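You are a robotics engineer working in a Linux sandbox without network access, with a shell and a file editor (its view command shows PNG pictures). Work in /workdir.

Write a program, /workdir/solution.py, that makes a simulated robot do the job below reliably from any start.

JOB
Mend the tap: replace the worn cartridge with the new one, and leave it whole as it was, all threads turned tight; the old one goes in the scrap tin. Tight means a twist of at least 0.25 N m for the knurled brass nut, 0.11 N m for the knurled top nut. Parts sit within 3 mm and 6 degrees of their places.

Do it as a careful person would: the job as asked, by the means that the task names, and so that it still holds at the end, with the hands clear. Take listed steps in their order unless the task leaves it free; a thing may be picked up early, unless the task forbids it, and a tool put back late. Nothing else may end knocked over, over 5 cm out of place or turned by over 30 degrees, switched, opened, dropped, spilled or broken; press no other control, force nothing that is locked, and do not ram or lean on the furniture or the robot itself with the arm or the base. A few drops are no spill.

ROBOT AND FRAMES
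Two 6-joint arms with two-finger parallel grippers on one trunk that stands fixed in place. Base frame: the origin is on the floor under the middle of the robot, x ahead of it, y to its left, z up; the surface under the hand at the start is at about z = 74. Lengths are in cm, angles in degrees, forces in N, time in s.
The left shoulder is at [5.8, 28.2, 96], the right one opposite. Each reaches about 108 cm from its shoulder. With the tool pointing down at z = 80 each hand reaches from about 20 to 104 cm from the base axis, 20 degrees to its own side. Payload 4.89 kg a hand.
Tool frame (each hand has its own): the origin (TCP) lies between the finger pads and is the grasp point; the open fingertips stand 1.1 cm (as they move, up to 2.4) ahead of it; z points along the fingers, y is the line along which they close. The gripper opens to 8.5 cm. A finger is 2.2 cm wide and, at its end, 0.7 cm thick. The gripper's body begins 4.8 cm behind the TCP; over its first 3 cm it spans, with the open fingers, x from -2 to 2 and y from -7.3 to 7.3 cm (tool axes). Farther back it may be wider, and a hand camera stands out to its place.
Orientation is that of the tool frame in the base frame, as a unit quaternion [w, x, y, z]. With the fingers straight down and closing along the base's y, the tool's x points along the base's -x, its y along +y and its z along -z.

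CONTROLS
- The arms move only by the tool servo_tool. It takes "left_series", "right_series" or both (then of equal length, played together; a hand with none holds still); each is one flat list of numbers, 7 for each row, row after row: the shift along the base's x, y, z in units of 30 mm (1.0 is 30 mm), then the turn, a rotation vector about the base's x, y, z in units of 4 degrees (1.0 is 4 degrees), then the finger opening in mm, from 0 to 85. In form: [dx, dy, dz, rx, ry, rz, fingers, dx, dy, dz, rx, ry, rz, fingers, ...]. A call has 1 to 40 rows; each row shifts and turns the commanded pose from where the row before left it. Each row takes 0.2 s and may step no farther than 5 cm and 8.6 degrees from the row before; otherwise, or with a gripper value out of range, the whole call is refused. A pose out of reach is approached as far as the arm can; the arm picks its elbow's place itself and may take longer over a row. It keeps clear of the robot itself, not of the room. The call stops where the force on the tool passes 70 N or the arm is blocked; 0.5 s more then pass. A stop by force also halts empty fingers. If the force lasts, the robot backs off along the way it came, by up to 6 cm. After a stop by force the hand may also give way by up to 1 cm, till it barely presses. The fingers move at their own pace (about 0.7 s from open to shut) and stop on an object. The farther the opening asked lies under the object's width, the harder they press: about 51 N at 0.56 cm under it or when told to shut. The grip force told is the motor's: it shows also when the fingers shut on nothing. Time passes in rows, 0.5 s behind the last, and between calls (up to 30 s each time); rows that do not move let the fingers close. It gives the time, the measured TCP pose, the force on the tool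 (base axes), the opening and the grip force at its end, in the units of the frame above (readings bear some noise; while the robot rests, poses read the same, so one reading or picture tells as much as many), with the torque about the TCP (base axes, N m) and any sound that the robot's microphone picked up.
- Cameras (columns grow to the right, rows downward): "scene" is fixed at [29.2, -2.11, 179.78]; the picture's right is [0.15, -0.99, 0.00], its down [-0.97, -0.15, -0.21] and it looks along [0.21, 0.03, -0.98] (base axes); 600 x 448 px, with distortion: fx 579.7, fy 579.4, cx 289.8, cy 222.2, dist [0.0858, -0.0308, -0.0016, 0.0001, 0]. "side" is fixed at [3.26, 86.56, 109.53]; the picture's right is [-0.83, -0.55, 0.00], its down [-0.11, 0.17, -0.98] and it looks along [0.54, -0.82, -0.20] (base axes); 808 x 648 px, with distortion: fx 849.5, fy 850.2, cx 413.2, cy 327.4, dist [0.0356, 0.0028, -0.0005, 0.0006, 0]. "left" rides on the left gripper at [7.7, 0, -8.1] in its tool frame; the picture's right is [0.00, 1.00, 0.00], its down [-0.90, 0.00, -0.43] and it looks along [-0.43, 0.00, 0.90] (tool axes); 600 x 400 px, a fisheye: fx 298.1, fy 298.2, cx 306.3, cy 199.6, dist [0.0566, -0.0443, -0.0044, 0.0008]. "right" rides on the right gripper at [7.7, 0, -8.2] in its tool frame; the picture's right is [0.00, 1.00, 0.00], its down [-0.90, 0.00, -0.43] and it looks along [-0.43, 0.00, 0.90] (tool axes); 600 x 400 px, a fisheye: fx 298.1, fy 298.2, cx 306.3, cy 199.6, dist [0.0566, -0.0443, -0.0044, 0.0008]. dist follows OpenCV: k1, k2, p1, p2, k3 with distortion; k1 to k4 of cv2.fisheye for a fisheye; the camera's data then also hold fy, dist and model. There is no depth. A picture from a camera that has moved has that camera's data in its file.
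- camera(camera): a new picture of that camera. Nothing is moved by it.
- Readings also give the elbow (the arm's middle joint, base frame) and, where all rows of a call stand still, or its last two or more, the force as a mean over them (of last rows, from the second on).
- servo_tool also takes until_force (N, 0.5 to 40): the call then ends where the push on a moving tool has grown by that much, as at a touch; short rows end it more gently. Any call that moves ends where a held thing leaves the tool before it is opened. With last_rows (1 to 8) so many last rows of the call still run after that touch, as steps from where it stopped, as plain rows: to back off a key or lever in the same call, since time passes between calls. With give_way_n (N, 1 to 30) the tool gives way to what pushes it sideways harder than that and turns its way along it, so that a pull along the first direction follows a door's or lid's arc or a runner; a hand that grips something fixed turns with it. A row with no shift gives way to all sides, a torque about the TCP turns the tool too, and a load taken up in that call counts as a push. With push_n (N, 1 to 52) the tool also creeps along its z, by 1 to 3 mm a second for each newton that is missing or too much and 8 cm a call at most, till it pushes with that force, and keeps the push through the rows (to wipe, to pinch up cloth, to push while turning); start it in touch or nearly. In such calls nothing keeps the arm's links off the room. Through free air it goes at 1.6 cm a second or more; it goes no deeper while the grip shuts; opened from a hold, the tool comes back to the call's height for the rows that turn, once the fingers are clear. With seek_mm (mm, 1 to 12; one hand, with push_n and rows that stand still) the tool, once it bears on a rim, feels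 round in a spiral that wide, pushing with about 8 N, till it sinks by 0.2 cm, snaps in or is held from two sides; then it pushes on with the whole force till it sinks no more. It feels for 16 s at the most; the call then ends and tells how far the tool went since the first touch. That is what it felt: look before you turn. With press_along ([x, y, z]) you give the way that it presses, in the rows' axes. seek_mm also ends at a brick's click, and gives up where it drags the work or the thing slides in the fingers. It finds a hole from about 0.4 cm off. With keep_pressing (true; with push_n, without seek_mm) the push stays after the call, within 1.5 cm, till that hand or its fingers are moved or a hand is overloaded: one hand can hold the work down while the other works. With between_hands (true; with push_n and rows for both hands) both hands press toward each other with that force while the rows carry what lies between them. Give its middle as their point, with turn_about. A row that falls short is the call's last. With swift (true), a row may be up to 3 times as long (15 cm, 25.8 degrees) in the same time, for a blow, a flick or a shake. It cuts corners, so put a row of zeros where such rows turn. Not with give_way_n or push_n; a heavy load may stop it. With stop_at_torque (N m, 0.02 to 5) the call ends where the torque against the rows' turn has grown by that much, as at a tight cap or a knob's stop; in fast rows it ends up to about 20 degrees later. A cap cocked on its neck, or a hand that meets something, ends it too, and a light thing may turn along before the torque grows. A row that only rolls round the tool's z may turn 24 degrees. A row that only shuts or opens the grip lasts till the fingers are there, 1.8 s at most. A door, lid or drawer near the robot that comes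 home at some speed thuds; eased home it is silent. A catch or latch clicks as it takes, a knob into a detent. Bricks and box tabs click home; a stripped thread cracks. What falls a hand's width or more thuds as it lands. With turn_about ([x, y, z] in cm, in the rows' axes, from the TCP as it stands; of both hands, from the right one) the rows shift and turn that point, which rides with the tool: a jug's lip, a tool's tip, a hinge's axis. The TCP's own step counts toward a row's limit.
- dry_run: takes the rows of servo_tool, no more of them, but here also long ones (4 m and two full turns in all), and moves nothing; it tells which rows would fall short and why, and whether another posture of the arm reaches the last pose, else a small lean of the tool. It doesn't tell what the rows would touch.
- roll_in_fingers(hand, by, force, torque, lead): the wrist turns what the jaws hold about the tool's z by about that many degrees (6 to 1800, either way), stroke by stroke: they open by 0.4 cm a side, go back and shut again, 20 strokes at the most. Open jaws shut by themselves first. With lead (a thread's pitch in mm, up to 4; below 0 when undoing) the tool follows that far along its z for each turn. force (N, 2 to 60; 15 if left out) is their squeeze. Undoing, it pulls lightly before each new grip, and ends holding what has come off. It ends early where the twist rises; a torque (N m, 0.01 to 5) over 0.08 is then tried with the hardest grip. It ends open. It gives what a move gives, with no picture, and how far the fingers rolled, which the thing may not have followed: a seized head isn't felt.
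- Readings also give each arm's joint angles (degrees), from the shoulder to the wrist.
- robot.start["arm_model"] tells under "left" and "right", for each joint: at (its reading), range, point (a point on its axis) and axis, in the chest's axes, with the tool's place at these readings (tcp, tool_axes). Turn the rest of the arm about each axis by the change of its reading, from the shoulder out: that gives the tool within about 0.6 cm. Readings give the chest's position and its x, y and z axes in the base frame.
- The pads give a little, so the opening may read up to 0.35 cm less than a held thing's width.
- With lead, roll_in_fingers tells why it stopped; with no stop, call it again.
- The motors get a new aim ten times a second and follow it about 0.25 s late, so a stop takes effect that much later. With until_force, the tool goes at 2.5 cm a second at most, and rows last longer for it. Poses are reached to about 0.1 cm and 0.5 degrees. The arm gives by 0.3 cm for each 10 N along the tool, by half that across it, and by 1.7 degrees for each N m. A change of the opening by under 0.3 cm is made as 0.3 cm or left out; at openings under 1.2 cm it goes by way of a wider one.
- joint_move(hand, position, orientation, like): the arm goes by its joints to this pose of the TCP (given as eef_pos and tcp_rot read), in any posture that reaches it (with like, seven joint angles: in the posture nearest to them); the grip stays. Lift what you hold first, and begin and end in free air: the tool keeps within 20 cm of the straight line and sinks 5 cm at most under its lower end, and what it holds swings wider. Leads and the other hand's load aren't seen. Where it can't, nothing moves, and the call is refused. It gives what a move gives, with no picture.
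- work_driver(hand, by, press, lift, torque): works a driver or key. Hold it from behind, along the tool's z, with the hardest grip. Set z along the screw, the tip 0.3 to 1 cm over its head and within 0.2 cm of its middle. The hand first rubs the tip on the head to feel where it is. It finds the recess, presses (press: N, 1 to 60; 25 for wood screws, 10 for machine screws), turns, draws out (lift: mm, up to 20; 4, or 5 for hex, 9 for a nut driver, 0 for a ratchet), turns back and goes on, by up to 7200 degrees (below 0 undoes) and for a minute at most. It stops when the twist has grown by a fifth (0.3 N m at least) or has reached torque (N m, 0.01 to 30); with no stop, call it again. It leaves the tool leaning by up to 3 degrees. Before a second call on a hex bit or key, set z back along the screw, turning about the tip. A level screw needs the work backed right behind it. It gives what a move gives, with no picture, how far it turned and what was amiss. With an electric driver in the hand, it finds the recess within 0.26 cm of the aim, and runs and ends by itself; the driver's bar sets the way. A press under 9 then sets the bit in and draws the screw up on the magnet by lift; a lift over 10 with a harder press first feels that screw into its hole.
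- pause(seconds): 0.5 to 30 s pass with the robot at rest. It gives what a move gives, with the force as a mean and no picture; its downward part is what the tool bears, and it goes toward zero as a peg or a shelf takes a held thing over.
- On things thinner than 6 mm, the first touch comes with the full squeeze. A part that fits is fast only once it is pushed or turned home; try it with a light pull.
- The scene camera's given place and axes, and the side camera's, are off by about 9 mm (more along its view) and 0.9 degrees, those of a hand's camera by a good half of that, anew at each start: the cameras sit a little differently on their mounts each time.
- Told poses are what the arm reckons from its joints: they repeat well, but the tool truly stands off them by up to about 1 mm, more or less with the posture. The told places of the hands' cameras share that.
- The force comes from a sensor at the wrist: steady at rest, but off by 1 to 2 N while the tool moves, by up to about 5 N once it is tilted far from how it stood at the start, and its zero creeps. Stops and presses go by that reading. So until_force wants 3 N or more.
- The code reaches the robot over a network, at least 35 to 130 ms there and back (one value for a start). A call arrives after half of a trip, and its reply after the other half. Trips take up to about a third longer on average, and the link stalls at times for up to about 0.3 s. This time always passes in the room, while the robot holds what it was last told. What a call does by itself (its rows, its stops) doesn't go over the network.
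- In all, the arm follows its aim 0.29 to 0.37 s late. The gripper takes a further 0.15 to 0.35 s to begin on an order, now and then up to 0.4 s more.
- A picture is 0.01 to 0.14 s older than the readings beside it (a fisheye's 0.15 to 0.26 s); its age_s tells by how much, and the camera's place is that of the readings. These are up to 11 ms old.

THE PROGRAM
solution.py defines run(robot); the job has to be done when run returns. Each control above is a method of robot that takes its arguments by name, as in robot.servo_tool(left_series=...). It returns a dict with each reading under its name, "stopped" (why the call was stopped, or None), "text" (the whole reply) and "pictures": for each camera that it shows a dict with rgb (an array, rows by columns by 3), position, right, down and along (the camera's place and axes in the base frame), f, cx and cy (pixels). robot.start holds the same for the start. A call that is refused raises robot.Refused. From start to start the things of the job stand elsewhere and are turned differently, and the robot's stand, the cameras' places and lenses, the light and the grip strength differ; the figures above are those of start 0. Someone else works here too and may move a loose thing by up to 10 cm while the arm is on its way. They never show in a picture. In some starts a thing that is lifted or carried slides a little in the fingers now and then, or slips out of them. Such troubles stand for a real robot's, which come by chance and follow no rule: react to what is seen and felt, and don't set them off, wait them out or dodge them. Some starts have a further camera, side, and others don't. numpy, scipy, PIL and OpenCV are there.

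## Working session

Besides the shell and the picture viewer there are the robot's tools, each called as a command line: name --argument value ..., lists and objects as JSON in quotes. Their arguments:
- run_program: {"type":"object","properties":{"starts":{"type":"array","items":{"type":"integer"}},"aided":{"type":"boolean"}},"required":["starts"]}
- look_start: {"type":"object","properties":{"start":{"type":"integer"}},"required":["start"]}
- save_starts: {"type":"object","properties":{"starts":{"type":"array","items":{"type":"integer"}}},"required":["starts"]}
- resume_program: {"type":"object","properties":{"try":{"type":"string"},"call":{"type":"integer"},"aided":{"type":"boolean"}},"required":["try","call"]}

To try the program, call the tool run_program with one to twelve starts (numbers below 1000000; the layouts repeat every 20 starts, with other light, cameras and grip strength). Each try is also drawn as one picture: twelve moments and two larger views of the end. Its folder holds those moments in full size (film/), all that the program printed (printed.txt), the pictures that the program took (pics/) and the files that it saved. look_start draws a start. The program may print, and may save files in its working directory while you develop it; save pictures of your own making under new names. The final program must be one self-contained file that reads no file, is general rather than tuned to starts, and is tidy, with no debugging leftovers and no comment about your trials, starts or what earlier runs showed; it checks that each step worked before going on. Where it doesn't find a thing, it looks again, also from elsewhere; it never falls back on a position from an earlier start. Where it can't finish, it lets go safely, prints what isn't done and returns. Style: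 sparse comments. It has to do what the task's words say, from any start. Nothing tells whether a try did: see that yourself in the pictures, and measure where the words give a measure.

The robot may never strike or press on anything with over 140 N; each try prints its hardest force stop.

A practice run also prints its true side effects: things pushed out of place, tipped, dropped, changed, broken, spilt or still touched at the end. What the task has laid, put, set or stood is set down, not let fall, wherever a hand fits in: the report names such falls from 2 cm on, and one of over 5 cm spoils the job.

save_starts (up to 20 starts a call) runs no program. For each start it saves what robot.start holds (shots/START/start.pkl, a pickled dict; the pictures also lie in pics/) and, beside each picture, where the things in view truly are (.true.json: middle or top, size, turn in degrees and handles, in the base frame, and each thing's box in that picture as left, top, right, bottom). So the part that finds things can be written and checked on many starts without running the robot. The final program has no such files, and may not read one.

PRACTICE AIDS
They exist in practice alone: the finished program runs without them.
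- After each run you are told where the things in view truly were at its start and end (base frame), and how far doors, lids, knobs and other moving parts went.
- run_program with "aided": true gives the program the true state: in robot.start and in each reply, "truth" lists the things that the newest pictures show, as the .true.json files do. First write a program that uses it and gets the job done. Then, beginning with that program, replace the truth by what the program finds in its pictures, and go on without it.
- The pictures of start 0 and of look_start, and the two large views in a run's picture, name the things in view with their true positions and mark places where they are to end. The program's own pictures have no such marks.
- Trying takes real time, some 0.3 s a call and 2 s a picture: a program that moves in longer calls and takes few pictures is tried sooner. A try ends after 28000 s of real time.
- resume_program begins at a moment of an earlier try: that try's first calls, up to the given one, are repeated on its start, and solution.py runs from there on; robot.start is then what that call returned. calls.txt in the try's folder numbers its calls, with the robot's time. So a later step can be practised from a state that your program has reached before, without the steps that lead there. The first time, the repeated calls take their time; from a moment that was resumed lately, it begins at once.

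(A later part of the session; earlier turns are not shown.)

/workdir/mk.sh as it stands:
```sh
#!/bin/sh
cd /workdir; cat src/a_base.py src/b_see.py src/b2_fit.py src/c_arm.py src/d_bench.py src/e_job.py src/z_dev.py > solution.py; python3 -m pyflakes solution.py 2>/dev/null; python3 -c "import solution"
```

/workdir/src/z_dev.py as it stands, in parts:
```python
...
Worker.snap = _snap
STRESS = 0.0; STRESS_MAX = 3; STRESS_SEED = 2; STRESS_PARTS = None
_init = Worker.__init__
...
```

```bash
cd /workdir && cat src/d_bench.py; cat src/z_scen.py
```

```text
def prism(distance, size, low, high, lid=True):
    """Points on the side and top of an upright prism, given by the signed distance to its outline."""
    points = grid((0, 0), size, 0.35).reshape(-1, 2)
    depth = distance(points)
    rim = points[(depth <= 0.05) & (depth > -0.3)]
    layers = [at_height(rim, z) for z in np.linspace(low, high, int((high - low) / 0.6) + 2)]
    return np.concatenate(layers + [at_height(points[depth <= -0.3][::2], high)] * lid)


def cylinder(radius, low, high):
    return prism(lambda p: norm(p) - radius, radius + 0.4, low, high)


def block(centre, half, low, high):
    return prism(lambda p: box_distance(p, half), max(half) + 0.4, low, high) + [*centre, 0]


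def spout():
    run, angle = np.meshgrid(np.arange(2.4, 11.2, 0.35), np.radians(range(0, 360, 20)))
    height = np.interp(run, [2.5, 6.6, 11], [4.0, 5.6, 6.0]) + 1.25 * np.sin(angle)
    tube = np.stack([-run, 1.2 * np.cos(angle), height], -1).reshape(-1, 3)
    return np.vstack([tube, cylinder(1.0, 3.6, 5) - [9.6, 0, 0]])


def shifted(pose, shift):
    return pose + [*shift, 0, 0]


def raised(pose, by):
    return shifted(pose, (0, 0, by))


def backed(pose, by):
    return shifted(pose, -by * attitude(*pose[3:])[:, 2])


def grip_pose(part, place, yaw, tilt=0.0):
    """The hand's pose for taking an upright part from above."""
    pads = place.apply([0, 0, part.hold - 1.6 + 0.012 * abs(tilt)])
    return np.array([*(pads - 1.6 * attitude(yaw, tilt)[:, 2]), yaw, tilt])


def finger_drop(tilt):
    """How far a finger reaches below the middle of its tip."""
    return 1.1 * abs(np.sin(np.radians(tilt)))


def pinch_pose(part, place, yaw, tilt, final_tilt):
    """The hand's pose that covers most of a part's wall, with the fingers off the table at both tilts."""
    axes = attitude(yaw, tilt)
    wall = place.apply(at_height(np.zeros((12, 2)), np.linspace(0.05, {DOME: 2.0}.get(part, min(part.height, 3.3)), 12)))
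    centre = wall.mean(0)
    wall, body = (wall - centre) @ axes, (place.apply(shape(part)) - centre) @ axes
    tips = np.insert(grid((0, 0), 2.0, 0.1).reshape(-1, 2), 1, 0, axis=1)

    def sunk(angle):
        up = attitude(0, angle)[2]
        return np.maximum((body @ up).min() + 0.18 - tips @ up + finger_drop(angle), 0)

    cover = np.mean((np.abs(wall[:, 0] - tips[:, :1]) < 0.95) & (wall[:, 2] < tips[:, 2:] - 0.15), 1)
    best = tips[np.argmax(cover - 20 * sunk(tilt) - 1.5 * sunk(final_tilt) - 0.1 * norm(tips - [0, 0, 1]))]
    return np.array([*(centre + axes @ (best - [0, 0, fingertips(thickness(part))])), yaw, tilt])


def ways_out(pose):
    """Ways to take a hand out from a pose: up, backward, or low along the table."""
    level = [[(0, 0, 0.6), (*out, 0.6), (*out, 3)] for out in 6 * heading(pose[3] + np.array([0, 180]))]
    return [[(0, 0, HOVER)], [-HOVER * attitude(*pose[3:])[:, 2]], *level]


def fingertip_poses(points, opening):
    """Poses of the hand with the lowest edge of its fingertips at one of the points, the most upright first."""
    for tilt, point, yaw in product((0, -20, 20, -40, 40, -60, 60), points, sorted(YAWS, key=abs)):
        yield backed(np.array([*point[:2], point[2] + finger_drop(tilt), yaw, tilt]), fingertips(opening))


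def push_points(part, place, way):
    """Points behind a part from which to push it some way, the most central first, each with its gap to the part."""
    points, centre = place.apply(shape(part)), place.apply(middle(part))
    ahead, aside = local((points - centre)[:, :2], bearing(way)).T
    floor, long = points[:, 2].min(), part is HANDLE or (part in CARTRIDGES and place.lean > 45)
    for offset, gap in product((0, -1.5, 1.5, -3, 3, -4.5, 4.5) if long else [0], (0.4, 1.2, 2.1)):
        band = np.abs(aside - offset) < 0.5
        if band.any():
            xy = centre[:2] + (ahead[band].min() - 1.1 - gap) * heading(bearing(way)) + offset * heading(bearing(way) + 90)
            yield at_height(xy, floor + np.clip(0.4 * (points[band, 2].max() - floor) - 0.2, 0.3, 1.1)), gap


def drag_points(part, place):
    """Points on top of a part by which to draw it, the most central first; with each set, the fingers' opening."""
    points, centre = place.apply(shape(part)), place.apply(middle(part))
    tops = [point for point in points if point[2] > points[norm((points - point)[:, :2]) < 1.2, 2].max() - 0.1]
    tops = np.array(sorted(tops, key=lambda point: norm((point - centre)[:2])))
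    lying = 45 < place.lean < 135
    if part in (DOME, BRASS_NUT, RING) and not lying:
        yield at_height([centre], tops[0, 2]), 2.0 * (part is RING or place.lean < 90)
        tops = tops[norm((tops - centre)[:, :2]) > 1.5]
    if lying or not (part in CARTRIDGES or part is DOME and place.lean > 90):
        yield tops[::len(tops) // 12 + 1], 0.0


def thickness(part):
    return max(part.width, 2 * girth(part, 0.5))


def solid(part, place):
    """Spheres for a part: small ones on its surface and one that fills its core."""
    core = min(part.height / 2, 2.0)
    return np.vstack([at_radius(place.apply(shape(part)[::3]), 0.1), [*place.apply([0, 0, core]), min(core, 1.0)]])


class Grasp:
    """A part in the fingers: the hand's pose when it took it, the width held and the way out."""

    def __init__(self, part, place, pose, width=None):
        self.part, self.pose, self.width = part, pose, width or part.width
        self.inside = hand_frame(pose).inverse().carry(place)
        self.opening = self.width + 1.8
        self.load = solid(part, self.inside)
        self.way = [(0, 0, HOVER)]

    def place_at(self, pose):
        return hand_frame(pose).carry(self.inside)

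    def pose_over(self, spot, yaw, tilt):
        """The hand's pose in which the part, or else a finger, comes down on a spot."""
        place = self.place_at(np.array([0, 0, 0, yaw, tilt]))
        finger = -fingertips(self.width) * np.cos(np.radians(tilt)) - finger_drop(tilt)
        lowest = min(place.apply(shape(self.part))[:, 2].min(), finger)
        return np.array([*(spot[:2] - place.apply(middle(self.part))[:2]), spot[2] - lowest, yaw, tilt])


class Bench:
    """What stands where: point clouds to keep clear of, and the bare wood."""

    def __init__(self, tap):
        self.tap = np.array(tap, float)
        self.clouds, self.places, self.former, self.trees = {}, {}, {}, {}
        self.points = grid(self.tap + [0, 4, 0], 42, 0.5)
        self.bare = np.zeros(self.points.shape[:2], bool)
        foot = standing(tap, tap[2])
        self.put("tap", foot, np.vstack([cylinder(2.7, 0, 7.85), cylinder(2.1, 7.85, 8.8), spout()]))
        self.put("plate", foot, np.vstack([block((0, 0), (4.5, 4.5), 0.7, 0.9), block((0, 0), (1.1, 6.8), 0.4, 0.5)]))
        for part in (*STACK, WORN):
            self.put(part, self.seat(part))

    @property
    def table(self):
        return self.tap[2]

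    def seat(self, part):
        return standing(self.tap, self.table + part.seat, 180)

    def on_tap(self, thing):
        place = self.places.get(thing)
        return place is not None and norm((place.at - self.tap)[:2]) < 3 and (thing == "tap" or place.at[2] > self.table + 4)

    def in_tin(self, points):
        return "tin" in self.places and np.all(tin_distance(self.places["tin"].inverse().apply(points)[..., :2]) < 0.3)

    def put(self, thing, place, points=None):
        self.places[thing] = place
        self.clouds[thing] = place.apply(shape(thing) if points is None else points)
        self.trees.clear()

    def remove(self, thing):
        if thing in self.places and not self.on_tap(thing):
            self.former[thing] = self.places[thing]
        self.places.pop(thing, None)
        self.clouds.pop(thing, None)
        self.trees.clear()

    def put_leaflet(self, centre, angle):
        rise, across = np.meshgrid(np.linspace(0, 1, 44), np.linspace(-21, 21, 50))
        panels = [np.stack([foot + (0.45 - foot) * rise, across, 28.7 * rise], -1).reshape(-1, 3) for foot in (-7.5, 7.25)]
        self.put("leaflet", standing(centre, self.table, angle), np.concatenate(panels))

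    def put_wall(self, centre, angle):
        run, rise = np.meshgrid(np.arange(0, 60, 1.0), np.arange(0, 55, 1.0))
        faces = [np.stack([0 * run - 12, run - 22, rise], -1), np.stack([run / 2 - 12, 0 * run - 22, rise], -1)]
        self.put("wall", standing(centre, self.table, angle), np.concatenate(faces).reshape(-1, 3))

    def put_tin(self, centre, angle):
        self.put("tin", standing(centre, self.table, angle), prism(tin_distance, 6, 0.4, 2.8, lid=False))

    def clearance(self, spheres, ignore=()):
        if spheres is None:
            return -9.0
        if ignore not in self.trees:
            clouds = [cloud for thing, cloud in self.clouds.items() if thing not in ignore]
            self.trees[ignore] = cKDTree(np.concatenate(clouds + [np.zeros((1, 3))]))
        distance = self.trees[ignore].query(spheres[:, :3], distance_upper_bound=9)[0]
        over_table = (spheres[:, 2] - spheres[:, 3] + 1.0 - self.table)[spheres[:, 3] > 1]
        return float(min(np.min(distance - spheres[:, 3]), np.min(over_table, initial=3.0)))

    def admits(self, part, place):
        """Whether a part can lie in a place, rather than inside something else."""
        return self.clearance(at_radius(place.apply([middle(part)]), 0.45), (part, "tap")) > 0

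    def cells(self, points):
        cells = np.round((np.asarray(points)[..., :2] - self.points[0, 0]) / 0.5).astype(int)
        return tuple(np.clip(cells, 0, len(self.points) - 1).T)

    def covered(self, things):
        covered = np.zeros_like(self.bare)
        for thing in things:
            footprint = np.zeros_like(covered)
            footprint[self.cells(self.clouds[thing])] = True
            covered |= ndimage.binary_fill_holes(footprint | ndimage.binary_closing(footprint, np.ones((3, 3))))
        return covered

    def room(self):
        """For each place, the distance to the nearest thing or edge."""
        return 0.5 * ndimage.distance_transform_edt(self.bare & ~self.covered(self.clouds))

    def reserve(self, part, space):
        """Keep some space round a part free until the bench is next looked over."""
        self.bare &= 0.5 * ndimage.distance_transform_edt(~self.covered([part])) > space

    def neighbours(self, part, within):
        """The loose parts on the bare bench that come close to this one, the nearest first."""
        tree = cKDTree(self.clouds[part][:, :2])
        gaps = {other: tree.query(cloud[:, :2])[0].min() for other, cloud in self.clouds.items()
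                if other in PARTS and other is not part and not self.on_tap(other) and not self.in_tin(cloud)}
        return sorted((other for other in gaps if gaps[other] < within), key=gaps.get)

    def remoteness(self, part, shoulder):
        """For each place, how long and tight the way is to where a hand has room to take a part."""
        on_table = self.points[..., 0] > self.edge()
        tall = 0.5 * ndimage.distance_transform_edt(~self.covered({"tap", "leaflet", "wall"} & set(self.clouds)))
        low = 0.5 * ndimage.distance_transform_edt(on_table & ~self.covered(set(self.clouds) - {part}))
        tight = 1.5 * np.maximum(12 - tall, 0) + 10 * np.maximum(2 - low, 0) + np.maximum(6 - low, 0)
        tight += np.maximum(norm(self.points - shoulder[:2]) - 84, 0)
        total = np.where(self.bare & (tight < tight[self.bare].min() + 2), 0, 1e4)
        for _ in range(100):
            total = np.minimum(total, ndimage.minimum_filter(total, footprint=[[0, 1, 0], [1, 1, 1], [0, 1, 0]]) + tight + 1)
        return total

    def escapes(self, part, shoulder):
        """Free ways along the table that bring a part nearer to the open, each with what it gains."""
        centre, body = self.places[part].apply(middle(part)), solid(part, self.places[part])
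        remoteness, least = self.remoteness(part, shoulder), min(0.2, self.clearance(body, (part,)) - 0.15)
        ways = at_height(np.concatenate([length * heading(YAWS[1:]) for length in (2.5, 5, 8)]), 0.0)
        gains = remoteness[self.cells(centre)] - remoteness[self.cells(centre + ways)] + 10
        return [(gain, way) for gain, way in zip(gains, ways)
                if gain > 0 and centre[0] + way[0] > min(self.edge() + 3.5, centre[0])
                and all(self.clearance(body + [*(share * way), 0], (part,)) >= least for share in np.linspace(0, 1, 9))]

    def edge(self):
        return self.points[np.argmax(self.bare.mean(1) > 0.25), 0, 0]

    def free_spots(self, radius, space):
        """Free places for a part; those near the tap, with space round them and away from the edge come first."""
        room, edge = self.room(), self.edge()
        cost = norm(self.points - self.tap[:2]) + 2.0 * np.maximum(edge + 10 - self.points[..., 0], 0)
        cost += 2.5 * np.maximum(radius + space - room, 0)
        good = ((room > radius + 1.6) & (self.points[..., 0] > edge + radius + 2.5))[::3, ::3]
        return at_height(self.points[::3, ::3][good][np.argsort(cost[::3, ::3][good])], self.table)

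    def nooks(self):
        """Places where a small part is hidden from above or from the front."""
        offsets = (("tap", (-8, 0, 0)), ("tap", (7, 0, 0)), ("tin", (0, 0, 0)), ("leaflet", (0, -19, 0)))
        return [self.places[thing].apply(offset) for thing, offset in offsets if thing in self.places]

    def tin_spots(self):
        return self.places["tin"].apply(at_height(sorted(grid((0, 0), 2.7, 0.9).reshape(-1, 2), key=norm), TIN_FLOOR))
def _steps(self):
    def off(part):
        self.pull_off(part); self.is_handy = lambda part, place: bool(self.hub_grasps(place)); self.park(); del self.is_handy
    def invert(part):
        note('invert ok', self.turn_over(self.inspect(part, self.bench.places[part]))); self.bench.remove(part)
    return [("survey", self.survey), ("a", self.take_off, TOP_NUT), ("b", off, HANDLE), ("invert", invert, HANDLE), ("fit handle", self.put_on, HANDLE)]
Job.steps = _steps
```

```bash
cd /workdir && sed -i 's/^STRESS = 0.0; STRESS_MAX = 3; STRESS_SEED = 2/STRESS = 0.018; STRESS_MAX = 3; STRESS_SEED = 5/' src/z_dev.py && grep -n '^STRESS' src/z_dev.py && ./mk.sh && cat lg.py pk.py && ls runs | tail -20
```

```text
35:STRESS = 0.018; STRESS_MAX = 3; STRESS_SEED = 5; STRESS_PARTS = None
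#!/usr/bin/env python3
# lg.py run_start pattern before after
import sys,re
def short(l):
    l=re.sub(r'\s+',' ',l.strip()); l=l.replace('[ ','[').replace(' ]',']').replace('.0,',',').replace('; the commanded pose is now the measured one','').replace('red pressure ','').replace(' cartridge','').replace('np.float64','').replace('array','')
    return l[:int(sys.argv[5]) if len(sys.argv)>5 else 200]
a,b=sys.argv[1].split('_'); L=[l for l in open(f'/workdir/runs/{a}_start{b}/log.txt')]
B,A=int(sys.argv[3]),int(sys.argv[4]); keep=set()
for i,l in enumerate(L):
    if re.search(sys.argv[2],l): keep|=set(range(max(0,i-B),min(len(L),i+A+1)))
print('==',sys.argv[1])
for i in sorted(keep): print(short(L[i]))
#!/usr/bin/env python3
# pk.py cols scale [crop=l,t,r,b] run/NNN ...   -> v/m.png
import sys, glob, pickle, cv2, numpy as np
def path(s):
    r, n = s.split('/'); a, b = r.split('_'); g = sorted(glob.glob(f'/workdir/runs/{a}_start{b}/{n}*.pk' if n[0].isdigit() else f'/workdir/runs/{a}_start{b}/*{n}*.pk')); return g
def load(p):
    if not p.endswith('.pk'): p = path(p)[0]
    P = pickle.load(open(p, 'rb')); P['rgb'] = cv2.imdecode(P['png'], 1); P['file'] = p; return P
def mont(ims, cols, out='/workdir/v/m.png'):
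    h = max(i.shape[0] for i in ims); w = max(i.shape[1] for i in ims)
    M = np.zeros((-(-len(ims) // cols) * h, cols * w, 3), np.uint8)
    for k, i in enumerate(ims): M[k // cols * h:k // cols * h + i.shape[0], k % cols * w:k % cols * w + i.shape[1]] = i
    cv2.imwrite(out, M[..., ::-1])
def label(im, t):
    im = np.ascontiguousarray(im); cv2.putText(im, t, (3, 12), 0, 0.42, (0, 0, 0), 3); cv2.putText(im, t, (3, 12), 0, 0.42, (255, 255, 0), 1); return im
if __name__ == '__main__':
    cols, sc = int(sys.argv[1]), float(sys.argv[2]); crop = None; ims = []
    for a in sys.argv[3:]:
        if a.startswith('crop='): crop = list(map(int, a[5:].split(','))); continue
        for p in path(a):
            im = load(p)['rgb']
            if crop: im = im[crop[1]:crop[3], crop[0]:crop[2]]
            ims.append(label(cv2.resize(im, None, fx=sc, fy=sc, interpolation=cv2.INTER_CUBIC if sc > 1 else cv2.INTER_AREA), p.split('start')[1][:-3]))
    mont(ims, cols)
026_start146
026_start148
026_start150
026_start152
026_start156
026_start158
027_start200
027_start201
027_start202
027_start203
027_start204
027_start205
027_start206
027_start207
027_start208
027_start209
028_start203
028_start206
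028_start226
029_start206
```

run_program --starts '[300,301,302,303,304,305,306,307]' --aided true

```text
start 300: the program ran to its end; ended at 930 s after 521 calls; force stops 0; side effects: tap nut on the floor; picture: runs/030_start300/film.png
truly, at the start (base frame, cm): new cartridge middle [46.3, 0.2, 78.6], turned 37.0 degrees; chrome handle middle [54.8, 3.0, 86.0], turned -90.0 degrees; chrome dome middle [58.0, 3.0, 83.3], turned -90.0 degrees; knurled top nut middle [58.0, 3.0, 87.7], turned -90.0 degrees; scrap tin top [52.0, -14.5, 74.4], turned -90.0 degrees; wall lamp plug middle [74.8, 36.2, 112.2], turned -90.0 degrees; leaflet middle [63.9, 31.2, 88.3], turned -100.0 degrees; scrap tin middle [52.0, -14.5, 75.4], turned -90.0 degrees; teal mailer left inner wall middle [55.6, -28.2, 74.1], turned to 0.0 degrees (shut 90.0, open 0.0); teal mailer left wall top middle [55.6, -31.4, 74.1], turned to 0.0 degrees (shut 90.0, open 0.0); teal mailer left outer wall middle [55.6, -34.7, 74.1], turned to -0.0 degrees (shut 90.0, open 0.0); wall lamp cord middle [74.5, 29.5, 134.3]; teal mailer left front ear middle [47.1, -35.5, 74.1], turned to -0.0 degrees (shut 90.0, open 0.0); teal mailer left back ear middle [64.1, -35.5, 74.1], turned to 0.0 degrees (shut 90.0, open 0.0); teal mailer left lid wing middle [72.7, -36.6, 74.1], turned to 0.0 degrees (shut 90.0, open 0.0); teal mailer middle [55.6, -47.0, 74.1], turned -90.0 degrees
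truly, at the end (base frame, cm): new cartridge middle [57.9, 3.0, 83.2], turned -90.0 degrees; red pressure ring middle [58.1, 3.0, 83.3], turned 7.0 degrees; chrome handle middle [61.8, -7.9, 74.9], turned -105.0 degrees; knurled brass nut middle [44.3, -31.2, 2.4], turned 124.0 degrees; chrome dome middle [47.5, 10.0, 75.5], turned -58.0 degrees; knurled top nut middle [68.6, -3.5, 74.8], turned 151.0 degrees; worn cartridge middle [51.9, -14.6, 79.0], turned -74.0 degrees; scrap tin top [52.0, -14.6, 74.4], turned -89.0 degrees; leaflet middle [63.9, 31.2, 88.3], turned -100.0 degrees; scrap tin middle [52.0, -14.6, 75.4], turned -89.0 degrees; teal mailer left inner wall middle [55.6, -28.2, 74.1], turned to 0.0 degrees (shut 90.0, open 0.0); teal mailer left wall top middle [55.6, -31.4, 74.1], turned to 0.0 degrees (shut 90.0, open 0.0); wall lamp plug middle [74.8, 36.2, 112.2], turned -90.0 degrees
truly, parts that move: teal mailer left inner wall turns from 90 (shut) to 0 (open) degrees: 0 at the start, 0 to 0 on the way, 0 at the end; teal mailer left wall top turns from 90 (shut) to 0 (open) degrees: 0 at the start, 0 to 0 on the way, 0 at the end; teal mailer left outer wall turns from 90 (shut) to 0 (open) degrees: -0 at the start, -0 to -0 on the way, -0 at the end; teal mailer left front ear turns from 90 (shut) to 0 (open) degrees: -0 at the start, -0 to -0 on the way, -0 at the end; teal mailer left back ear turns from 90 (shut) to 0 (open) degrees: 0 at the start, 0 to 0 on the way, 0 at the end; teal mailer left lid wing turns from 90 (shut) to 0 (open) degrees: 0 at the start, 0 to 0 on the way, 0 at the end; teal mailer lid turns from 90 (shut) to 0 (open) degrees: -0 at the start, -0 to -0 on the way, -0 at the end; teal mailer back wall turns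 from 90 (shut) to 0 (open) degrees: -0 at the start, -0 to -0 on the way, -0 at the end
trying again: it slipped out of the fingers
trying again: it slipped out of the fingers
trying again: it slipped out of the fingers
trying again: the hand cannot get at the brass nut
trying again: the hand cannot get at the brass nut
trying again: the hand cannot get at the brass nut
trying again: the hand cannot get at the brass nut
trying again: the hand cannot get at the brass nut
trying again: the hand cannot get at the brass nut
Stopped: too many setbacks. Not done: fit the brass nut; fit the dome; fit the handle; fit the top nut; check the scrap tin.

start 301: the program ran to its end; ended at 1442 s after 828 calls; force stops 0; side effects: none; picture: runs/030_start301/film.png
truly, at the start (base frame, cm): new cartridge middle [93.8, -7.2, 78.6], turned 68.0 degrees; chrome handle middle [79.7, -7.0, 86.0], turned -90.0 degrees; chrome dome middle [83.0, -7.0, 83.3], turned -90.0 degrees; knurled top nut middle [83.0, -7.0, 87.7], turned -90.0 degrees; scrap tin top [77.0, -24.5, 74.4], turned -90.0 degrees; leaflet middle [88.9, 22.7, 88.3], turned -94.0 degrees; scrap tin middle [77.0, -24.5, 75.4], turned -90.0 degrees; wall lamp plug middle [99.8, 26.2, 112.2], turned -90.0 degrees; teal mailer left front ear middle [72.1, -45.5, 74.1], turned to -0.0 degrees (shut 90.0, open 0.0); teal mailer left inner wall middle [80.6, -38.2, 74.1], turned to 0.0 degrees (shut 90.0, open 0.0); teal mailer left wall top middle [80.6, -41.4, 74.1], turned to 0.0 degrees (shut 90.0, open 0.0); teal mailer left outer wall middle [80.6, -44.7, 74.1], turned to -0.0 degrees (shut 90.0, open 0.0)
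truly, at the end (base frame, cm): new cartridge middle [82.9, -7.0, 83.1], turned -91.0 degrees; chrome handle middle [79.8, -7.0, 86.0], turned -91.0 degrees; chrome dome middle [83.0, -7.0, 83.3], turned -95.0 degrees; knurled top nut middle [83.0, -7.0, 87.7], turned -1.0 degrees; worn cartridge middle [76.8, -24.7, 79.0], turned -75.0 degrees; scrap tin top [76.9, -24.6, 74.4], turned -90.0 degrees; scrap tin middle [76.9, -24.6, 75.4], turned -90.0 degrees; teal mailer left inner wall middle [80.6, -38.2, 74.1], turned to 0.0 degrees (shut 90.0, open 0.0); teal mailer left wall top middle [80.6, -41.4, 74.1], turned to 0.0 degrees (shut 90.0, open 0.0); teal mailer left outer wall middle [80.6, -44.7, 74.1], turned to -0.0 degrees (shut 90.0, open 0.0); teal mailer left front ear middle [72.1, -45.5, 74.1], turned to -0.0 degrees (shut 90.0, open 0.0); teal mailer left back ear middle [89.1, -45.5, 74.1], turned to 0.0 degrees (shut 90.0, open 0.0)
truly, parts that move: teal mailer left front ear turns from 90 (shut) to 0 (open) degrees: -0 at the start, -0 to -0 on the way, -0 at the end; teal mailer left inner wall turns from 90 (shut) to 0 (open) degrees: 0 at the start, 0 to 0 on the way, 0 at the end; teal mailer left wall top turns from 90 (shut) to 0 (open) degrees: 0 at the start, 0 to 0 on the way, 0 at the end; teal mailer left outer wall turns from 90 (shut) to 0 (open) degrees: -0 at the start, -0 to -0 on the way, -0 at the end; teal mailer left back ear turns from 90 (shut) to 0 (open) degrees: 0 at the start, 0 to 0 on the way, 0 at the end; teal mailer left lid wing turns from 90 (shut) to 0 (open) degrees: 0 at the start, 0 to 0 on the way, 0 at the end; teal mailer back wall turns from 90 (shut) to 0 (open) degrees: -0 at the start, -0 to -0 on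 the way, -0 at the end; teal mailer lid turns from 90 (shut) to 0 (open) degrees: -0 at the start, -0 to -0 on the way, -0 at the end
trying again: it slipped out of the fingers
trying again: it slipped out of the fingers
trying again: it slipped out of the fingers
trying again: the dome has shifted
trying again: the dome is not in the fingers as it should be
The tap is mended.

start 302: the program ran to its end; ended at 1310 s after 758 calls; force stops 0; side effects: none; picture: runs/030_start302/film.png
truly, at the start (base frame, cm): new cartridge middle [93.5, 3.4, 78.6], turned 89.0 degrees; chrome handle middle [79.8, 8.0, 86.0], turned -90.0 degrees; chrome dome middle [83.0, 8.0, 83.3], turned -90.0 degrees; knurled top nut middle [83.0, 8.0, 87.7], turned -90.0 degrees; scrap tin top [77.0, -9.5, 74.4], turned -90.0 degrees; teal mailer left front ear middle [72.1, -30.5, 74.1], turned to -0.0 degrees (shut 90.0, open 0.0); scrap tin middle [77.0, -9.5, 75.4], turned -90.0 degrees; teal mailer left inner wall middle [80.6, -23.2, 74.1], turned to 0.0 degrees (shut 90.0, open 0.0); teal mailer left wall top middle [80.6, -26.4, 74.1], turned to 0.0 degrees (shut 90.0, open 0.0); teal mailer left outer wall middle [80.6, -29.7, 74.1], turned to -0.0 degrees (shut 90.0, open 0.0); teal mailer front wall middle [72.0, -42.0, 74.1], turned to 0.0 degrees (shut 90.0, open 0.0)
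truly, at the end (base frame, cm): new cartridge middle [82.8, 8.0, 83.1], turned -96.0 degrees; chrome handle middle [79.7, 8.0, 86.0], turned -91.0 degrees; chrome dome middle [83.0, 8.0, 83.3], turned -100.0 degrees; knurled top nut middle [83.0, 8.0, 87.7], turned -97.0 degrees; worn cartridge middle [75.9, -9.6, 79.0], turned -75.0 degrees; scrap tin top [77.0, -9.6, 74.4], turned -90.0 degrees; scrap tin middle [77.0, -9.6, 75.4], turned -90.0 degrees; teal mailer left inner wall middle [80.6, -23.2, 74.1], turned to 0.0 degrees (shut 90.0, open 0.0); teal mailer left wall top middle [80.6, -26.4, 74.1], turned to 0.0 degrees (shut 90.0, open 0.0); teal mailer left front ear middle [72.1, -30.5, 74.1], turned to -0.0 degrees (shut 90.0, open 0.0); teal mailer left outer wall middle [80.6, -29.7, 74.1], turned to -0.0 degrees (shut 90.0, open 0.0)
truly, parts that move: teal mailer left front ear turns from 90 (shut) to 0 (open) degrees: -0 at the start, -0 to -0 on the way, -0 at the end; teal mailer left inner wall turns from 90 (shut) to 0 (open) degrees: 0 at the start, 0 to 0 on the way, 0 at the end; teal mailer left wall top turns from 90 (shut) to 0 (open) degrees: 0 at the start, 0 to 0 on the way, 0 at the end; teal mailer left outer wall turns from 90 (shut) to 0 (open) degrees: -0 at the start, -0 to -0 on the way, -0 at the end; teal mailer front wall turns from 90 (shut) to 0 (open) degrees: 0 at the start, 0 to 0 on the way, 0 at the end; teal mailer left back ear turns from 90 (shut) to 0 (open) degrees: 0 at the start, 0 to 0 on the way, 0 at the end; teal mailer left lid wing turns from 90 (shut) to 0 (open) degrees: 0 at the start, 0 to 0 on the way, 0 at the end
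trying again: it slipped out of the fingers
trying again: it slipped out of the fingers
trying again: it slipped out of the fingers
The tap is mended.

start 303: the program ran to its end; ended at 1002 s after 598 calls; force stops 0; side effects: none; picture: runs/030_start303/film.png
truly, at the start (base frame, cm): new cartridge middle [72.2, 15.6, 78.6], turned 98.0 degrees; chrome handle middle [79.8, 8.0, 86.0], turned -90.0 degrees; chrome dome middle [83.0, 8.0, 83.3], turned -90.0 degrees; knurled top nut middle [83.0, 8.0, 87.7], turned -90.0 degrees; scrap tin top [77.0, -9.5, 74.4], turned -90.0 degrees; scrap tin middle [77.0, -9.5, 75.4], turned -90.0 degrees; teal mailer left front ear middle [72.1, -30.5, 74.1], turned to -0.0 degrees (shut 90.0, open 0.0); teal mailer left inner wall middle [80.6, -23.2, 74.1], turned to 0.0 degrees (shut 90.0, open 0.0); teal mailer left wall top middle [80.6, -26.4, 74.1], turned to 0.0 degrees (shut 90.0, open 0.0); teal mailer left outer wall middle [80.6, -29.7, 74.1], turned to -0.0 degrees (shut 90.0, open 0.0); teal mailer front wall middle [72.0, -42.0, 74.1], turned to 0.0 degrees (shut 90.0, open 0.0); teal mailer left back ear middle [89.1, -30.5, 74.1], turned to 0.0 degrees (shut 90.0, open 0.0); teal mailer middle [80.6, -42.0, 74.1], turned -90.0 degrees
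truly, at the end (base frame, cm): new cartridge middle [82.9, 7.9, 83.1], turned -87.0 degrees; chrome handle middle [79.8, 7.8, 86.0], turned -87.0 degrees; chrome dome middle [83.0, 8.0, 83.3], turned -91.0 degrees; knurled top nut middle [83.0, 8.0, 87.7], turned 106.0 degrees; worn cartridge middle [76.0, -9.6, 79.0], turned -76.0 degrees; scrap tin top [77.0, -9.5, 74.4], turned -90.0 degrees; scrap tin middle [77.0, -9.5, 75.4], turned -90.0 degrees; teal mailer left inner wall middle [80.6, -23.2, 74.1], turned to 0.0 degrees (shut 90.0, open 0.0); teal mailer left wall top middle [80.6, -26.4, 74.1], turned to 0.0 degrees (shut 90.0, open 0.0); teal mailer left front ear middle [72.1, -30.5, 74.1], turned to -0.0 degrees (shut 90.0, open 0.0); teal mailer left outer wall middle [80.6, -29.7, 74.1], turned to -0.0 degrees (shut 90.0, open 0.0)
truly, parts that move: teal mailer left front ear turns from 90 (shut) to 0 (open) degrees: -0 at the start, -0 to -0 on the way, -0 at the end; teal mailer left inner wall turns from 90 (shut) to 0 (open) degrees: 0 at the start, 0 to 0 on the way, 0 at the end; teal mailer left wall top turns from 90 (shut) to 0 (open) degrees: 0 at the start, 0 to 0 on the way, 0 at the end; teal mailer left outer wall turns from 90 (shut) to 0 (open) degrees: -0 at the start, -0 to -0 on the way, -0 at the end; teal mailer front wall turns from 90 (shut) to 0 (open) degrees: 0 at the start, 0 to 0 on the way, 0 at the end; teal mailer left back ear turns from 90 (shut) to 0 (open) degrees: 0 at the start, 0 to 0 on the way, 0 at the end; teal mailer left lid wing turns from 90 (shut) to 0 (open) degrees: 0 at the start, 0 to 0 on the way, 0 at the end
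trying again: it slipped out of the fingers
The tap is mended.

start 304: the program ran to its end; ended at 1225 s after 589 calls; force stops 0; side effects: tap dome on the floor; gift leaflet was pushed out of place; picture: runs/030_start304/film.png
truly, at the start (base frame, cm): new cartridge middle [48.4, 8.3, 78.6], turned -164.0 degrees; chrome handle middle [54.7, -7.0, 86.0], turned -90.0 degrees; chrome dome middle [58.0, -7.0, 83.3], turned -90.0 degrees; knurled top nut middle [58.0, -7.0, 87.7], turned -90.0 degrees; scrap tin top [46.9, -9.4, 74.4], turned 97.0 degrees; wall lamp plug middle [74.8, 26.2, 112.2], turned -90.0 degrees; leaflet middle [63.7, 23.7, 88.3], turned -102.0 degrees; teal mailer left back ear middle [64.1, -45.5, 74.1], turned to 0.0 degrees (shut 90.0, open 0.0); teal mailer left lid wing middle [72.7, -46.6, 74.1], turned to 0.0 degrees (shut 90.0, open 0.0); wall lamp cord middle [74.5, 19.5, 134.3]; teal mailer left inner wall middle [55.6, -38.2, 74.1], turned to 0.0 degrees (shut 90.0, open 0.0); teal mailer left wall top middle [55.6, -41.4, 74.1], turned to 0.0 degrees (shut 90.0, open 0.0); teal mailer left outer wall middle [55.6, -44.7, 74.1], turned to -0.0 degrees (shut 90.0, open 0.0); teal mailer back wall middle [64.2, -57.0, 74.1], turned to -0.0 degrees (shut 90.0, open 0.0); teal mailer lid middle [72.6, -57.0, 74.1], turned to -0.0 degrees (shut 90.0, open 0.0); teal mailer middle [55.6, -57.0, 74.1], turned -90.0 degrees
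truly, at the end (base frame, cm): new cartridge middle [48.4, 8.3, 78.6], turned -164.0 degrees; chrome handle middle [63.3, -18.2, 74.9], turned -75.0 degrees; knurled brass nut middle [58.0, -7.0, 83.0], turned -90.0 degrees; chrome dome middle [161.1, 180.0, 2.7], turned 124.0 degrees; knurled top nut middle [62.2, -9.6, 75.7], turned -20.0 degrees; worn cartridge middle [57.9, -7.0, 83.1], turned -90.0 degrees; scrap tin top [46.9, -9.4, 74.4], turned 97.0 degrees; scrap tin middle [46.9, -9.4, 75.4], turned 97.0 degrees; leaflet middle [63.7, 23.7, 88.3], turned -102.0 degrees; wall lamp plug middle [74.8, 26.2, 112.2], turned -90.0 degrees; teal mailer left inner wall middle [55.6, -38.2, 74.1], turned to -0.0 degrees (shut 90.0, open 0.0); teal mailer left wall top middle [55.6, -41.4, 74.1], turned to -0.0 degrees (shut 90.0, open 0.0)
truly, parts that move: teal mailer left back ear turns from 90 (shut) to 0 (open) degrees: 0 at the start, 0 to 0 on the way, 0 at the end; teal mailer left lid wing turns from 90 (shut) to 0 (open) degrees: 0 at the start, 0 to 0 on the way, -0 at the end; teal mailer left inner wall turns from 90 (shut) to 0 (open) degrees: 0 at the start, 0 to 0 on the way, -0 at the end; teal mailer left wall top turns from 90 (shut) to 0 (open) degrees: 0 at the start, 0 to 0 on the way, -0 at the end; teal mailer left outer wall turns from 90 (shut) to 0 (open) degrees: -0 at the start, -0 to -0 on the way, 0 at the end; teal mailer back wall turns from 90 (shut) to 0 (open) degrees: -0 at the start, -0 to -0 on the way, -0 at the end; teal mailer lid turns from 90 (shut) to 0 (open) degrees: -0 at the start, -0 to -0 on the way, 0 at the end; teal mailer left front ear turns from 90 (shut) to 0 (open) degrees: -0 at the start, -0 to -0 on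 the way, -0 at the end
trying again: it slipped out of the fingers
trying again: it slipped out of the fingers
trying again: the dome is not to be seen
trying again: the dome is not to be seen
trying again: the dome is not to be seen
trying again: the dome is not to be seen
trying again: the dome is not to be seen
trying again: the dome is not to be seen
Stopped: too many setbacks. Not done: take off the dome; take off the brass nut; take off the pressure ring; put the worn cartridge in the scrap tin; fit the new cartridge; fit the pressure ring; fit the brass nut; fit the dome; fit the handle; fit the top nut; check the scrap tin.

start 305: the program ran to its end; ended at 1757 s after 681 calls; force stops 0; side effects: none; picture: runs/030_start305/film.png
truly, at the start (base frame, cm): new cartridge middle [92.8, -0.7, 78.6], turned 143.0 degrees; chrome handle middle [79.8, 8.0, 86.0], turned -90.0 degrees; chrome dome middle [83.0, 8.0, 83.3], turned -90.0 degrees; knurled top nut middle [83.0, 8.0, 87.7], turned -90.0 degrees; scrap tin top [77.0, -9.5, 74.4], turned -90.0 degrees; leaflet middle [86.8, 39.3, 88.3], turned -82.0 degrees; teal mailer left front ear middle [72.1, -30.5, 74.1], turned to -0.0 degrees (shut 90.0, open 0.0)
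truly, at the end (base frame, cm): new cartridge middle [92.8, -0.7, 78.6], turned 143.0 degrees; chrome handle middle [76.7, 27.1, 75.5], turned 45.0 degrees; knurled brass nut middle [83.0, 8.0, 83.0], turned -90.0 degrees; chrome dome middle [83.0, 8.0, 83.3], turned -90.0 degrees; knurled top nut middle [75.5, 18.0, 74.8], turned -31.0 degrees; worn cartridge middle [82.9, 8.0, 83.1], turned -90.0 degrees; scrap tin top [77.0, -9.5, 74.4], turned -90.0 degrees; leaflet middle [86.8, 39.3, 88.3], turned -82.0 degrees; scrap tin middle [77.0, -9.5, 75.4], turned -90.0 degrees; wall lamp plug middle [99.8, 41.2, 112.2], turned -90.0 degrees; teal mailer left inner wall middle [80.6, -23.2, 74.1], turned to 0.0 degrees (shut 90.0, open 0.0); teal mailer left wall top middle [80.6, -26.4, 74.1], turned to 0.0 degrees (shut 90.0, open 0.0)
truly, parts that move: teal mailer left front ear turns from 90 (shut) to 0 (open) degrees: -0 at the start, -0 to -0 on the way, -0 at the end; teal mailer left inner wall turns from 90 (shut) to 0 (open) degrees: 0 at the start, 0 to 0 on the way, 0 at the end; teal mailer left wall top turns from 90 (shut) to 0 (open) degrees: 0 at the start, 0 to 0 on the way, 0 at the end; teal mailer left outer wall turns from 90 (shut) to 0 (open) degrees: -0 at the start, -0 to -0 on the way, -0 at the end; teal mailer left back ear turns from 90 (shut) to 0 (open) degrees: 0 at the start, 0 to 0 on the way, 0 at the end; teal mailer left lid wing turns from 90 (shut) to 0 (open) degrees: 0 at the start, 0 to 0 on the way, 0 at the end; teal mailer back wall turns from 90 (shut) to 0 (open) degrees: -0 at the start, -0 to -0 on the way, -0 at the end; teal mailer front wall turns from 90 (shut) to 0 (open) degrees: 0 at the start, 0 to 0 on the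 way, 0 at the end
trying again: it slipped out of the fingers
trying again: the handle is not to be seen
trying again: the handle is not to be seen
trying again: the handle is not to be seen
trying again: the handle is not to be seen
trying again: the handle is not to be seen
trying again: the handle is not to be seen
Stopped: too many setbacks. Not done: take off the handle; take off the dome; take off the brass nut; take off the pressure ring; put the worn cartridge in the scrap tin; fit the new cartridge; fit the pressure ring; fit the brass nut; fit the dome; fit the handle; fit the top nut; check the scrap tin.

start 306: the program ran to its end; ended at 1310 s after 734 calls; force stops 0; side effects: none; picture: runs/030_start306/film.png
truly, at the start (base frame, cm): new cartridge middle [72.0, 13.4, 78.6], turned -87.0 degrees; chrome handle middle [79.7, -2.0, 86.0], turned -90.0 degrees; chrome dome middle [83.0, -2.0, 83.3], turned -90.0 degrees; knurled top nut middle [83.0, -2.0, 87.7], turned -90.0 degrees; scrap tin top [77.0, -19.5, 74.4], turned -90.0 degrees; leaflet middle [88.4, 28.8, 88.3], turned -86.0 degrees; wall lamp plug middle [99.7, 31.2, 112.2], turned -90.0 degrees; scrap tin middle [77.0, -19.5, 75.4], turned -90.0 degrees
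truly, at the end (base frame, cm): new cartridge middle [82.8, -2.0, 83.1], turned -90.0 degrees; chrome handle middle [79.8, -2.0, 86.0], turned -90.0 degrees; chrome dome middle [83.0, -2.0, 83.3], turned -90.0 degrees; knurled top nut middle [83.0, -2.0, 87.7], turned 111.0 degrees; worn cartridge middle [76.9, -19.6, 79.0], turned -75.0 degrees; scrap tin top [76.8, -19.8, 74.4], turned -91.0 degrees; scrap tin middle [76.8, -19.8, 75.4], turned -91.0 degrees; teal mailer left inner wall middle [80.6, -33.2, 74.1], turned to 0.0 degrees (shut 90.0, open 0.0); teal mailer left wall top middle [80.6, -36.4, 74.1], turned to 0.0 degrees (shut 90.0, open 0.0); teal mailer left front ear middle [72.1, -40.5, 74.1], turned to -0.0 degrees (shut 90.0, open 0.0); teal mailer left outer wall middle [80.6, -39.7, 74.1], turned to -0.0 degrees (shut 90.0, open 0.0)
truly, parts that move: teal mailer left inner wall turns from 90 (shut) to 0 (open) degrees: 0 at the start, 0 to 0 on the way, 0 at the end; teal mailer left wall top turns from 90 (shut) to 0 (open) degrees: 0 at the start, 0 to 0 on the way, 0 at the end; teal mailer left outer wall turns from 90 (shut) to 0 (open) degrees: -0 at the start, -0 to -0 on the way, -0 at the end; teal mailer left front ear turns from 90 (shut) to 0 (open) degrees: -0 at the start, -0 to -0 on the way, -0 at the end; teal mailer left back ear turns from 90 (shut) to 0 (open) degrees: 0 at the start, 0 to 0 on the way, 0 at the end; teal mailer left lid wing turns from 90 (shut) to 0 (open) degrees: 0 at the start, 0 to 0 on the way, 0 at the end; teal mailer back wall turns from 90 (shut) to 0 (open) degrees: -0 at the start, -0 to -0 on the way, -0 at the end; teal mailer lid turns from 90 (shut) to 0 (open) degrees: -0 at the start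, -0 to -0 on the way, -0 at the end
trying again: it slipped out of the fingers
trying again: it slipped out of the fingers
trying again: the handle is not where it was
trying again: it slipped out of the fingers
The tap is mended.

start 307: the program ran to its end; ended at 1924 s after 1004 calls; force stops 0; side effects: none; picture: runs/030_start307/film.png
truly, at the start (base frame, cm): new cartridge middle [72.0, 22.5, 78.6], turned -96.0 degrees; chrome handle middle [79.8, 8.0, 86.0], turned -90.0 degrees; chrome dome middle [83.0, 8.0, 83.3], turned -90.0 degrees; knurled top nut middle [83.0, 8.0, 87.7], turned -90.0 degrees; scrap tin top [77.0, -9.5, 74.4], turned -90.0 degrees; scrap tin middle [77.0, -9.5, 75.4], turned -90.0 degrees; teal mailer left front ear middle [72.1, -30.5, 74.1], turned to -0.0 degrees (shut 90.0, open 0.0); teal mailer left inner wall middle [80.6, -23.2, 74.1], turned to 0.0 degrees (shut 90.0, open 0.0); teal mailer left wall top middle [80.6, -26.4, 74.1], turned to 0.0 degrees (shut 90.0, open 0.0); teal mailer left outer wall middle [80.6, -29.7, 74.1], turned to -0.0 degrees (shut 90.0, open 0.0); teal mailer front wall middle [72.0, -42.0, 74.1], turned to 0.0 degrees (shut 90.0, open 0.0); teal mailer left back ear middle [89.1, -30.5, 74.1], turned to 0.0 degrees (shut 90.0, open 0.0); teal mailer middle [80.6, -42.0, 74.1], turned -90.0 degrees; leaflet middle [89.8, 39.8, 88.3], turned -92.0 degrees
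truly, at the end (base frame, cm): new cartridge middle [82.9, 7.9, 83.1], turned -90.0 degrees; chrome handle middle [79.8, 8.0, 86.0], turned -90.0 degrees; chrome dome middle [83.0, 8.0, 83.3], turned -96.0 degrees; knurled top nut middle [83.0, 8.0, 87.7], turned -48.0 degrees; worn cartridge middle [76.0, -9.8, 79.0], turned -75.0 degrees; scrap tin middle [76.9, -9.9, 75.4], turned -91.0 degrees; teal mailer left inner wall middle [80.6, -23.2, 74.1], turned to 0.0 degrees (shut 90.0, open 0.0); teal mailer left wall top middle [80.6, -26.4, 74.1], turned to 0.0 degrees (shut 90.0, open 0.0); teal mailer left outer wall middle [80.6, -29.7, 74.1], turned to -0.0 degrees (shut 90.0, open 0.0); teal mailer left front ear middle [72.1, -30.5, 74.1], turned to -0.0 degrees (shut 90.0, open 0.0)
truly, parts that move: teal mailer left front ear turns from 90 (shut) to 0 (open) degrees: -0 at the start, -0 to -0 on the way, -0 at the end; teal mailer left inner wall turns from 90 (shut) to 0 (open) degrees: 0 at the start, 0 to 0 on the way, 0 at the end; teal mailer left wall top turns from 90 (shut) to 0 (open) degrees: 0 at the start, 0 to 0 on the way, 0 at the end; teal mailer left outer wall turns from 90 (shut) to 0 (open) degrees: -0 at the start, -0 to -0 on the way, -0 at the end; teal mailer front wall turns from 90 (shut) to 0 (open) degrees: 0 at the start, 0 to 0 on the way, 0 at the end; teal mailer left back ear turns from 90 (shut) to 0 (open) degrees: 0 at the start, 0 to 0 on the way, 0 at the end; teal mailer left lid wing turns from 90 (shut) to 0 (open) degrees: 0 at the start, 0 to 0 on the way, 0 at the end; teal mailer back wall turns from 90 (shut) to 0 (open) degrees: -0 at the start, -0 to -0 on the way, -0 at the end
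trying again: it slipped out of the fingers
trying again: it slipped out of the fingers
trying again: the pressure ring is not where it was
trying again: it slipped out of the fingers
trying again: it slipped out of the fingers
trying again: the top nut has shifted
trying again: it slipped out of the fingers
The tap is mended.
```

```bash
cd /workdir && ls runs | tail -9 && python3 lg.py 030_300 'INJECT|SETBACK|shove|drag|rearrange|inspect brass' 0 1 230 | tail -70
```

```text
029_start206
030_start300
030_start301
030_start302
030_start303
030_start304
030_start305
030_start306
030_start307
== 030_300
[207.4] INJECT dome [0.01 -0.05 17.1 30.27 -0.11]
[207.4] SETBACK it slipped out of the fingers
[211.9] pic 037_overview [43.78 19.5 112.07 0.11 5.04] dome(58, 3, 83.5, -88, 0)
[379.2] INJECT pressure ring [5.92 -15.65 11.25 26.82 -0.08]
[379.2] SETBACK it slipped out of the fingers
[384.7] pic 055_overview [43.76 19.42 112.09 0.24 5.16] ring(62, -17.4, 74.5, -174, 180)
[473.2] rearrange new 0 [45.86 0.03 81.17 -135. -15.] [([-1.19, -1.19, 6.28])] [68.28 3.59 81.17 -120. -15.]
[491.6] pic 077_gripped_new [45.8 -0.01 81.25 -134.71 -14.6] new(46.3, 0.3, 78.7, 37, 0)
[648.2] INJECT brass nut [-1. -1.03 18.25 128.05 0.05]
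[648.2] SETBACK it slipped out of the fingers
[649.4] !! ['heard: thud'] [57.01 1.94 92.16 128.05 0.05] 5.80 [0.36 -0.4 -0.35]
[673.8] inspect brass nut [50.21 -2.47 73.94] (([51.86, -1.28, 76.93]), ([-0.98, 0.01, -0.21]), (170.630730495682)) 0.19
[684.6] pic 107_close_looks_brass [50.4 -2.04 83.95 -90.27 20.03]
[694.9] inspect brass nut [50.49 -5.08 73.94] (([51.79, -5.55, 76.11]), ([-0.99, 0.02, -0.1]), (159.51085466955323)) 0.19
[704.7] pic 111_close_looks_brass [58.07 2.76 94.39 -60.26 -0.16]
[740.0] inspect brass nut [53.14 -8.41 73.94] (([54.65, -9.51, 76.31]), ([-0. , 1. , 0.03]), (-44.66468791511317)) 0.20
[750.1] pic 121_close_looks_brass [50.79 18.97 82.32 -59.66 39.82]
[760.2] inspect brass nut [53.55 14.06 73.94] (([47.71, 10.19, 76.13]), ([0.09, 0.11, -0.99]), (177.85104296879686)) 0.39
[771.7] pic 125_close_looks_brass [47.94 13.34 83.96 -90.36 19.79]
[782.0] inspect brass nut [47.8 10.31 73.94] (([47.76, 9.97, 76.35]), ([0.08, 0.02, -1.]), (178.31646574463483)) 0.36
[782.0] SETBACK the hand cannot get at the brass nut
[792.6] pic 129_overview [43.94 19.44 112.03 -0.34 4.81]
[812.4] inspect brass nut [47.84 10. 73.94] (([47.43, 9.92, 74.78]), ([-0. , 0.02, 1.]), (-5.497538348128458)) 0.39
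[812.4] SETBACK the hand cannot get at the brass nut
[823.2] pic 136_overview [43.97 19.35 111.99 -0.12 4.93]
[844.0] inspect brass nut [47.43 9.94 73.94] (([47.45, 9.98, 74.88]), ([0. , -0.02, 1.]), (179.9001662133031)) 0.38
[844.0] SETBACK the hand cannot get at the brass nut
[852.4] pic 143_overview [43.92 19.46 112. -0.11 4.81]
[872.1] inspect brass nut [47.45 9.96 73.94] (([47.3 , 10.01, 74.88]), ([0.07, -0.02, 1.]), (178.656547842118)) 0.39
[872.1] SETBACK the hand cannot get at the brass nut
[881.7] pic 150_overview [43.94 19.44 112.04 0.23 4.82]
[901.4] inspect brass nut [47.37 9.99 73.94] (([47.31, 9.92, 74.89]), ([0.06, 0.01, 1.]), (178.37561496008698)) 0.41
[901.4] SETBACK the hand cannot get at the brass nut
[909.9] pic 157_overview [43.85 19.35 111.96 0.11 4.93]
[929.7] inspect brass nut [47.37 9.93 73.94] (([47.33, 9.89, 74.85]), ([0.06, 0.02, 1.]), (178.41851981325848)) 0.40
[929.7] SETBACK the hand cannot get at the brass nut
[929.7] FAILED too many setbacks
```

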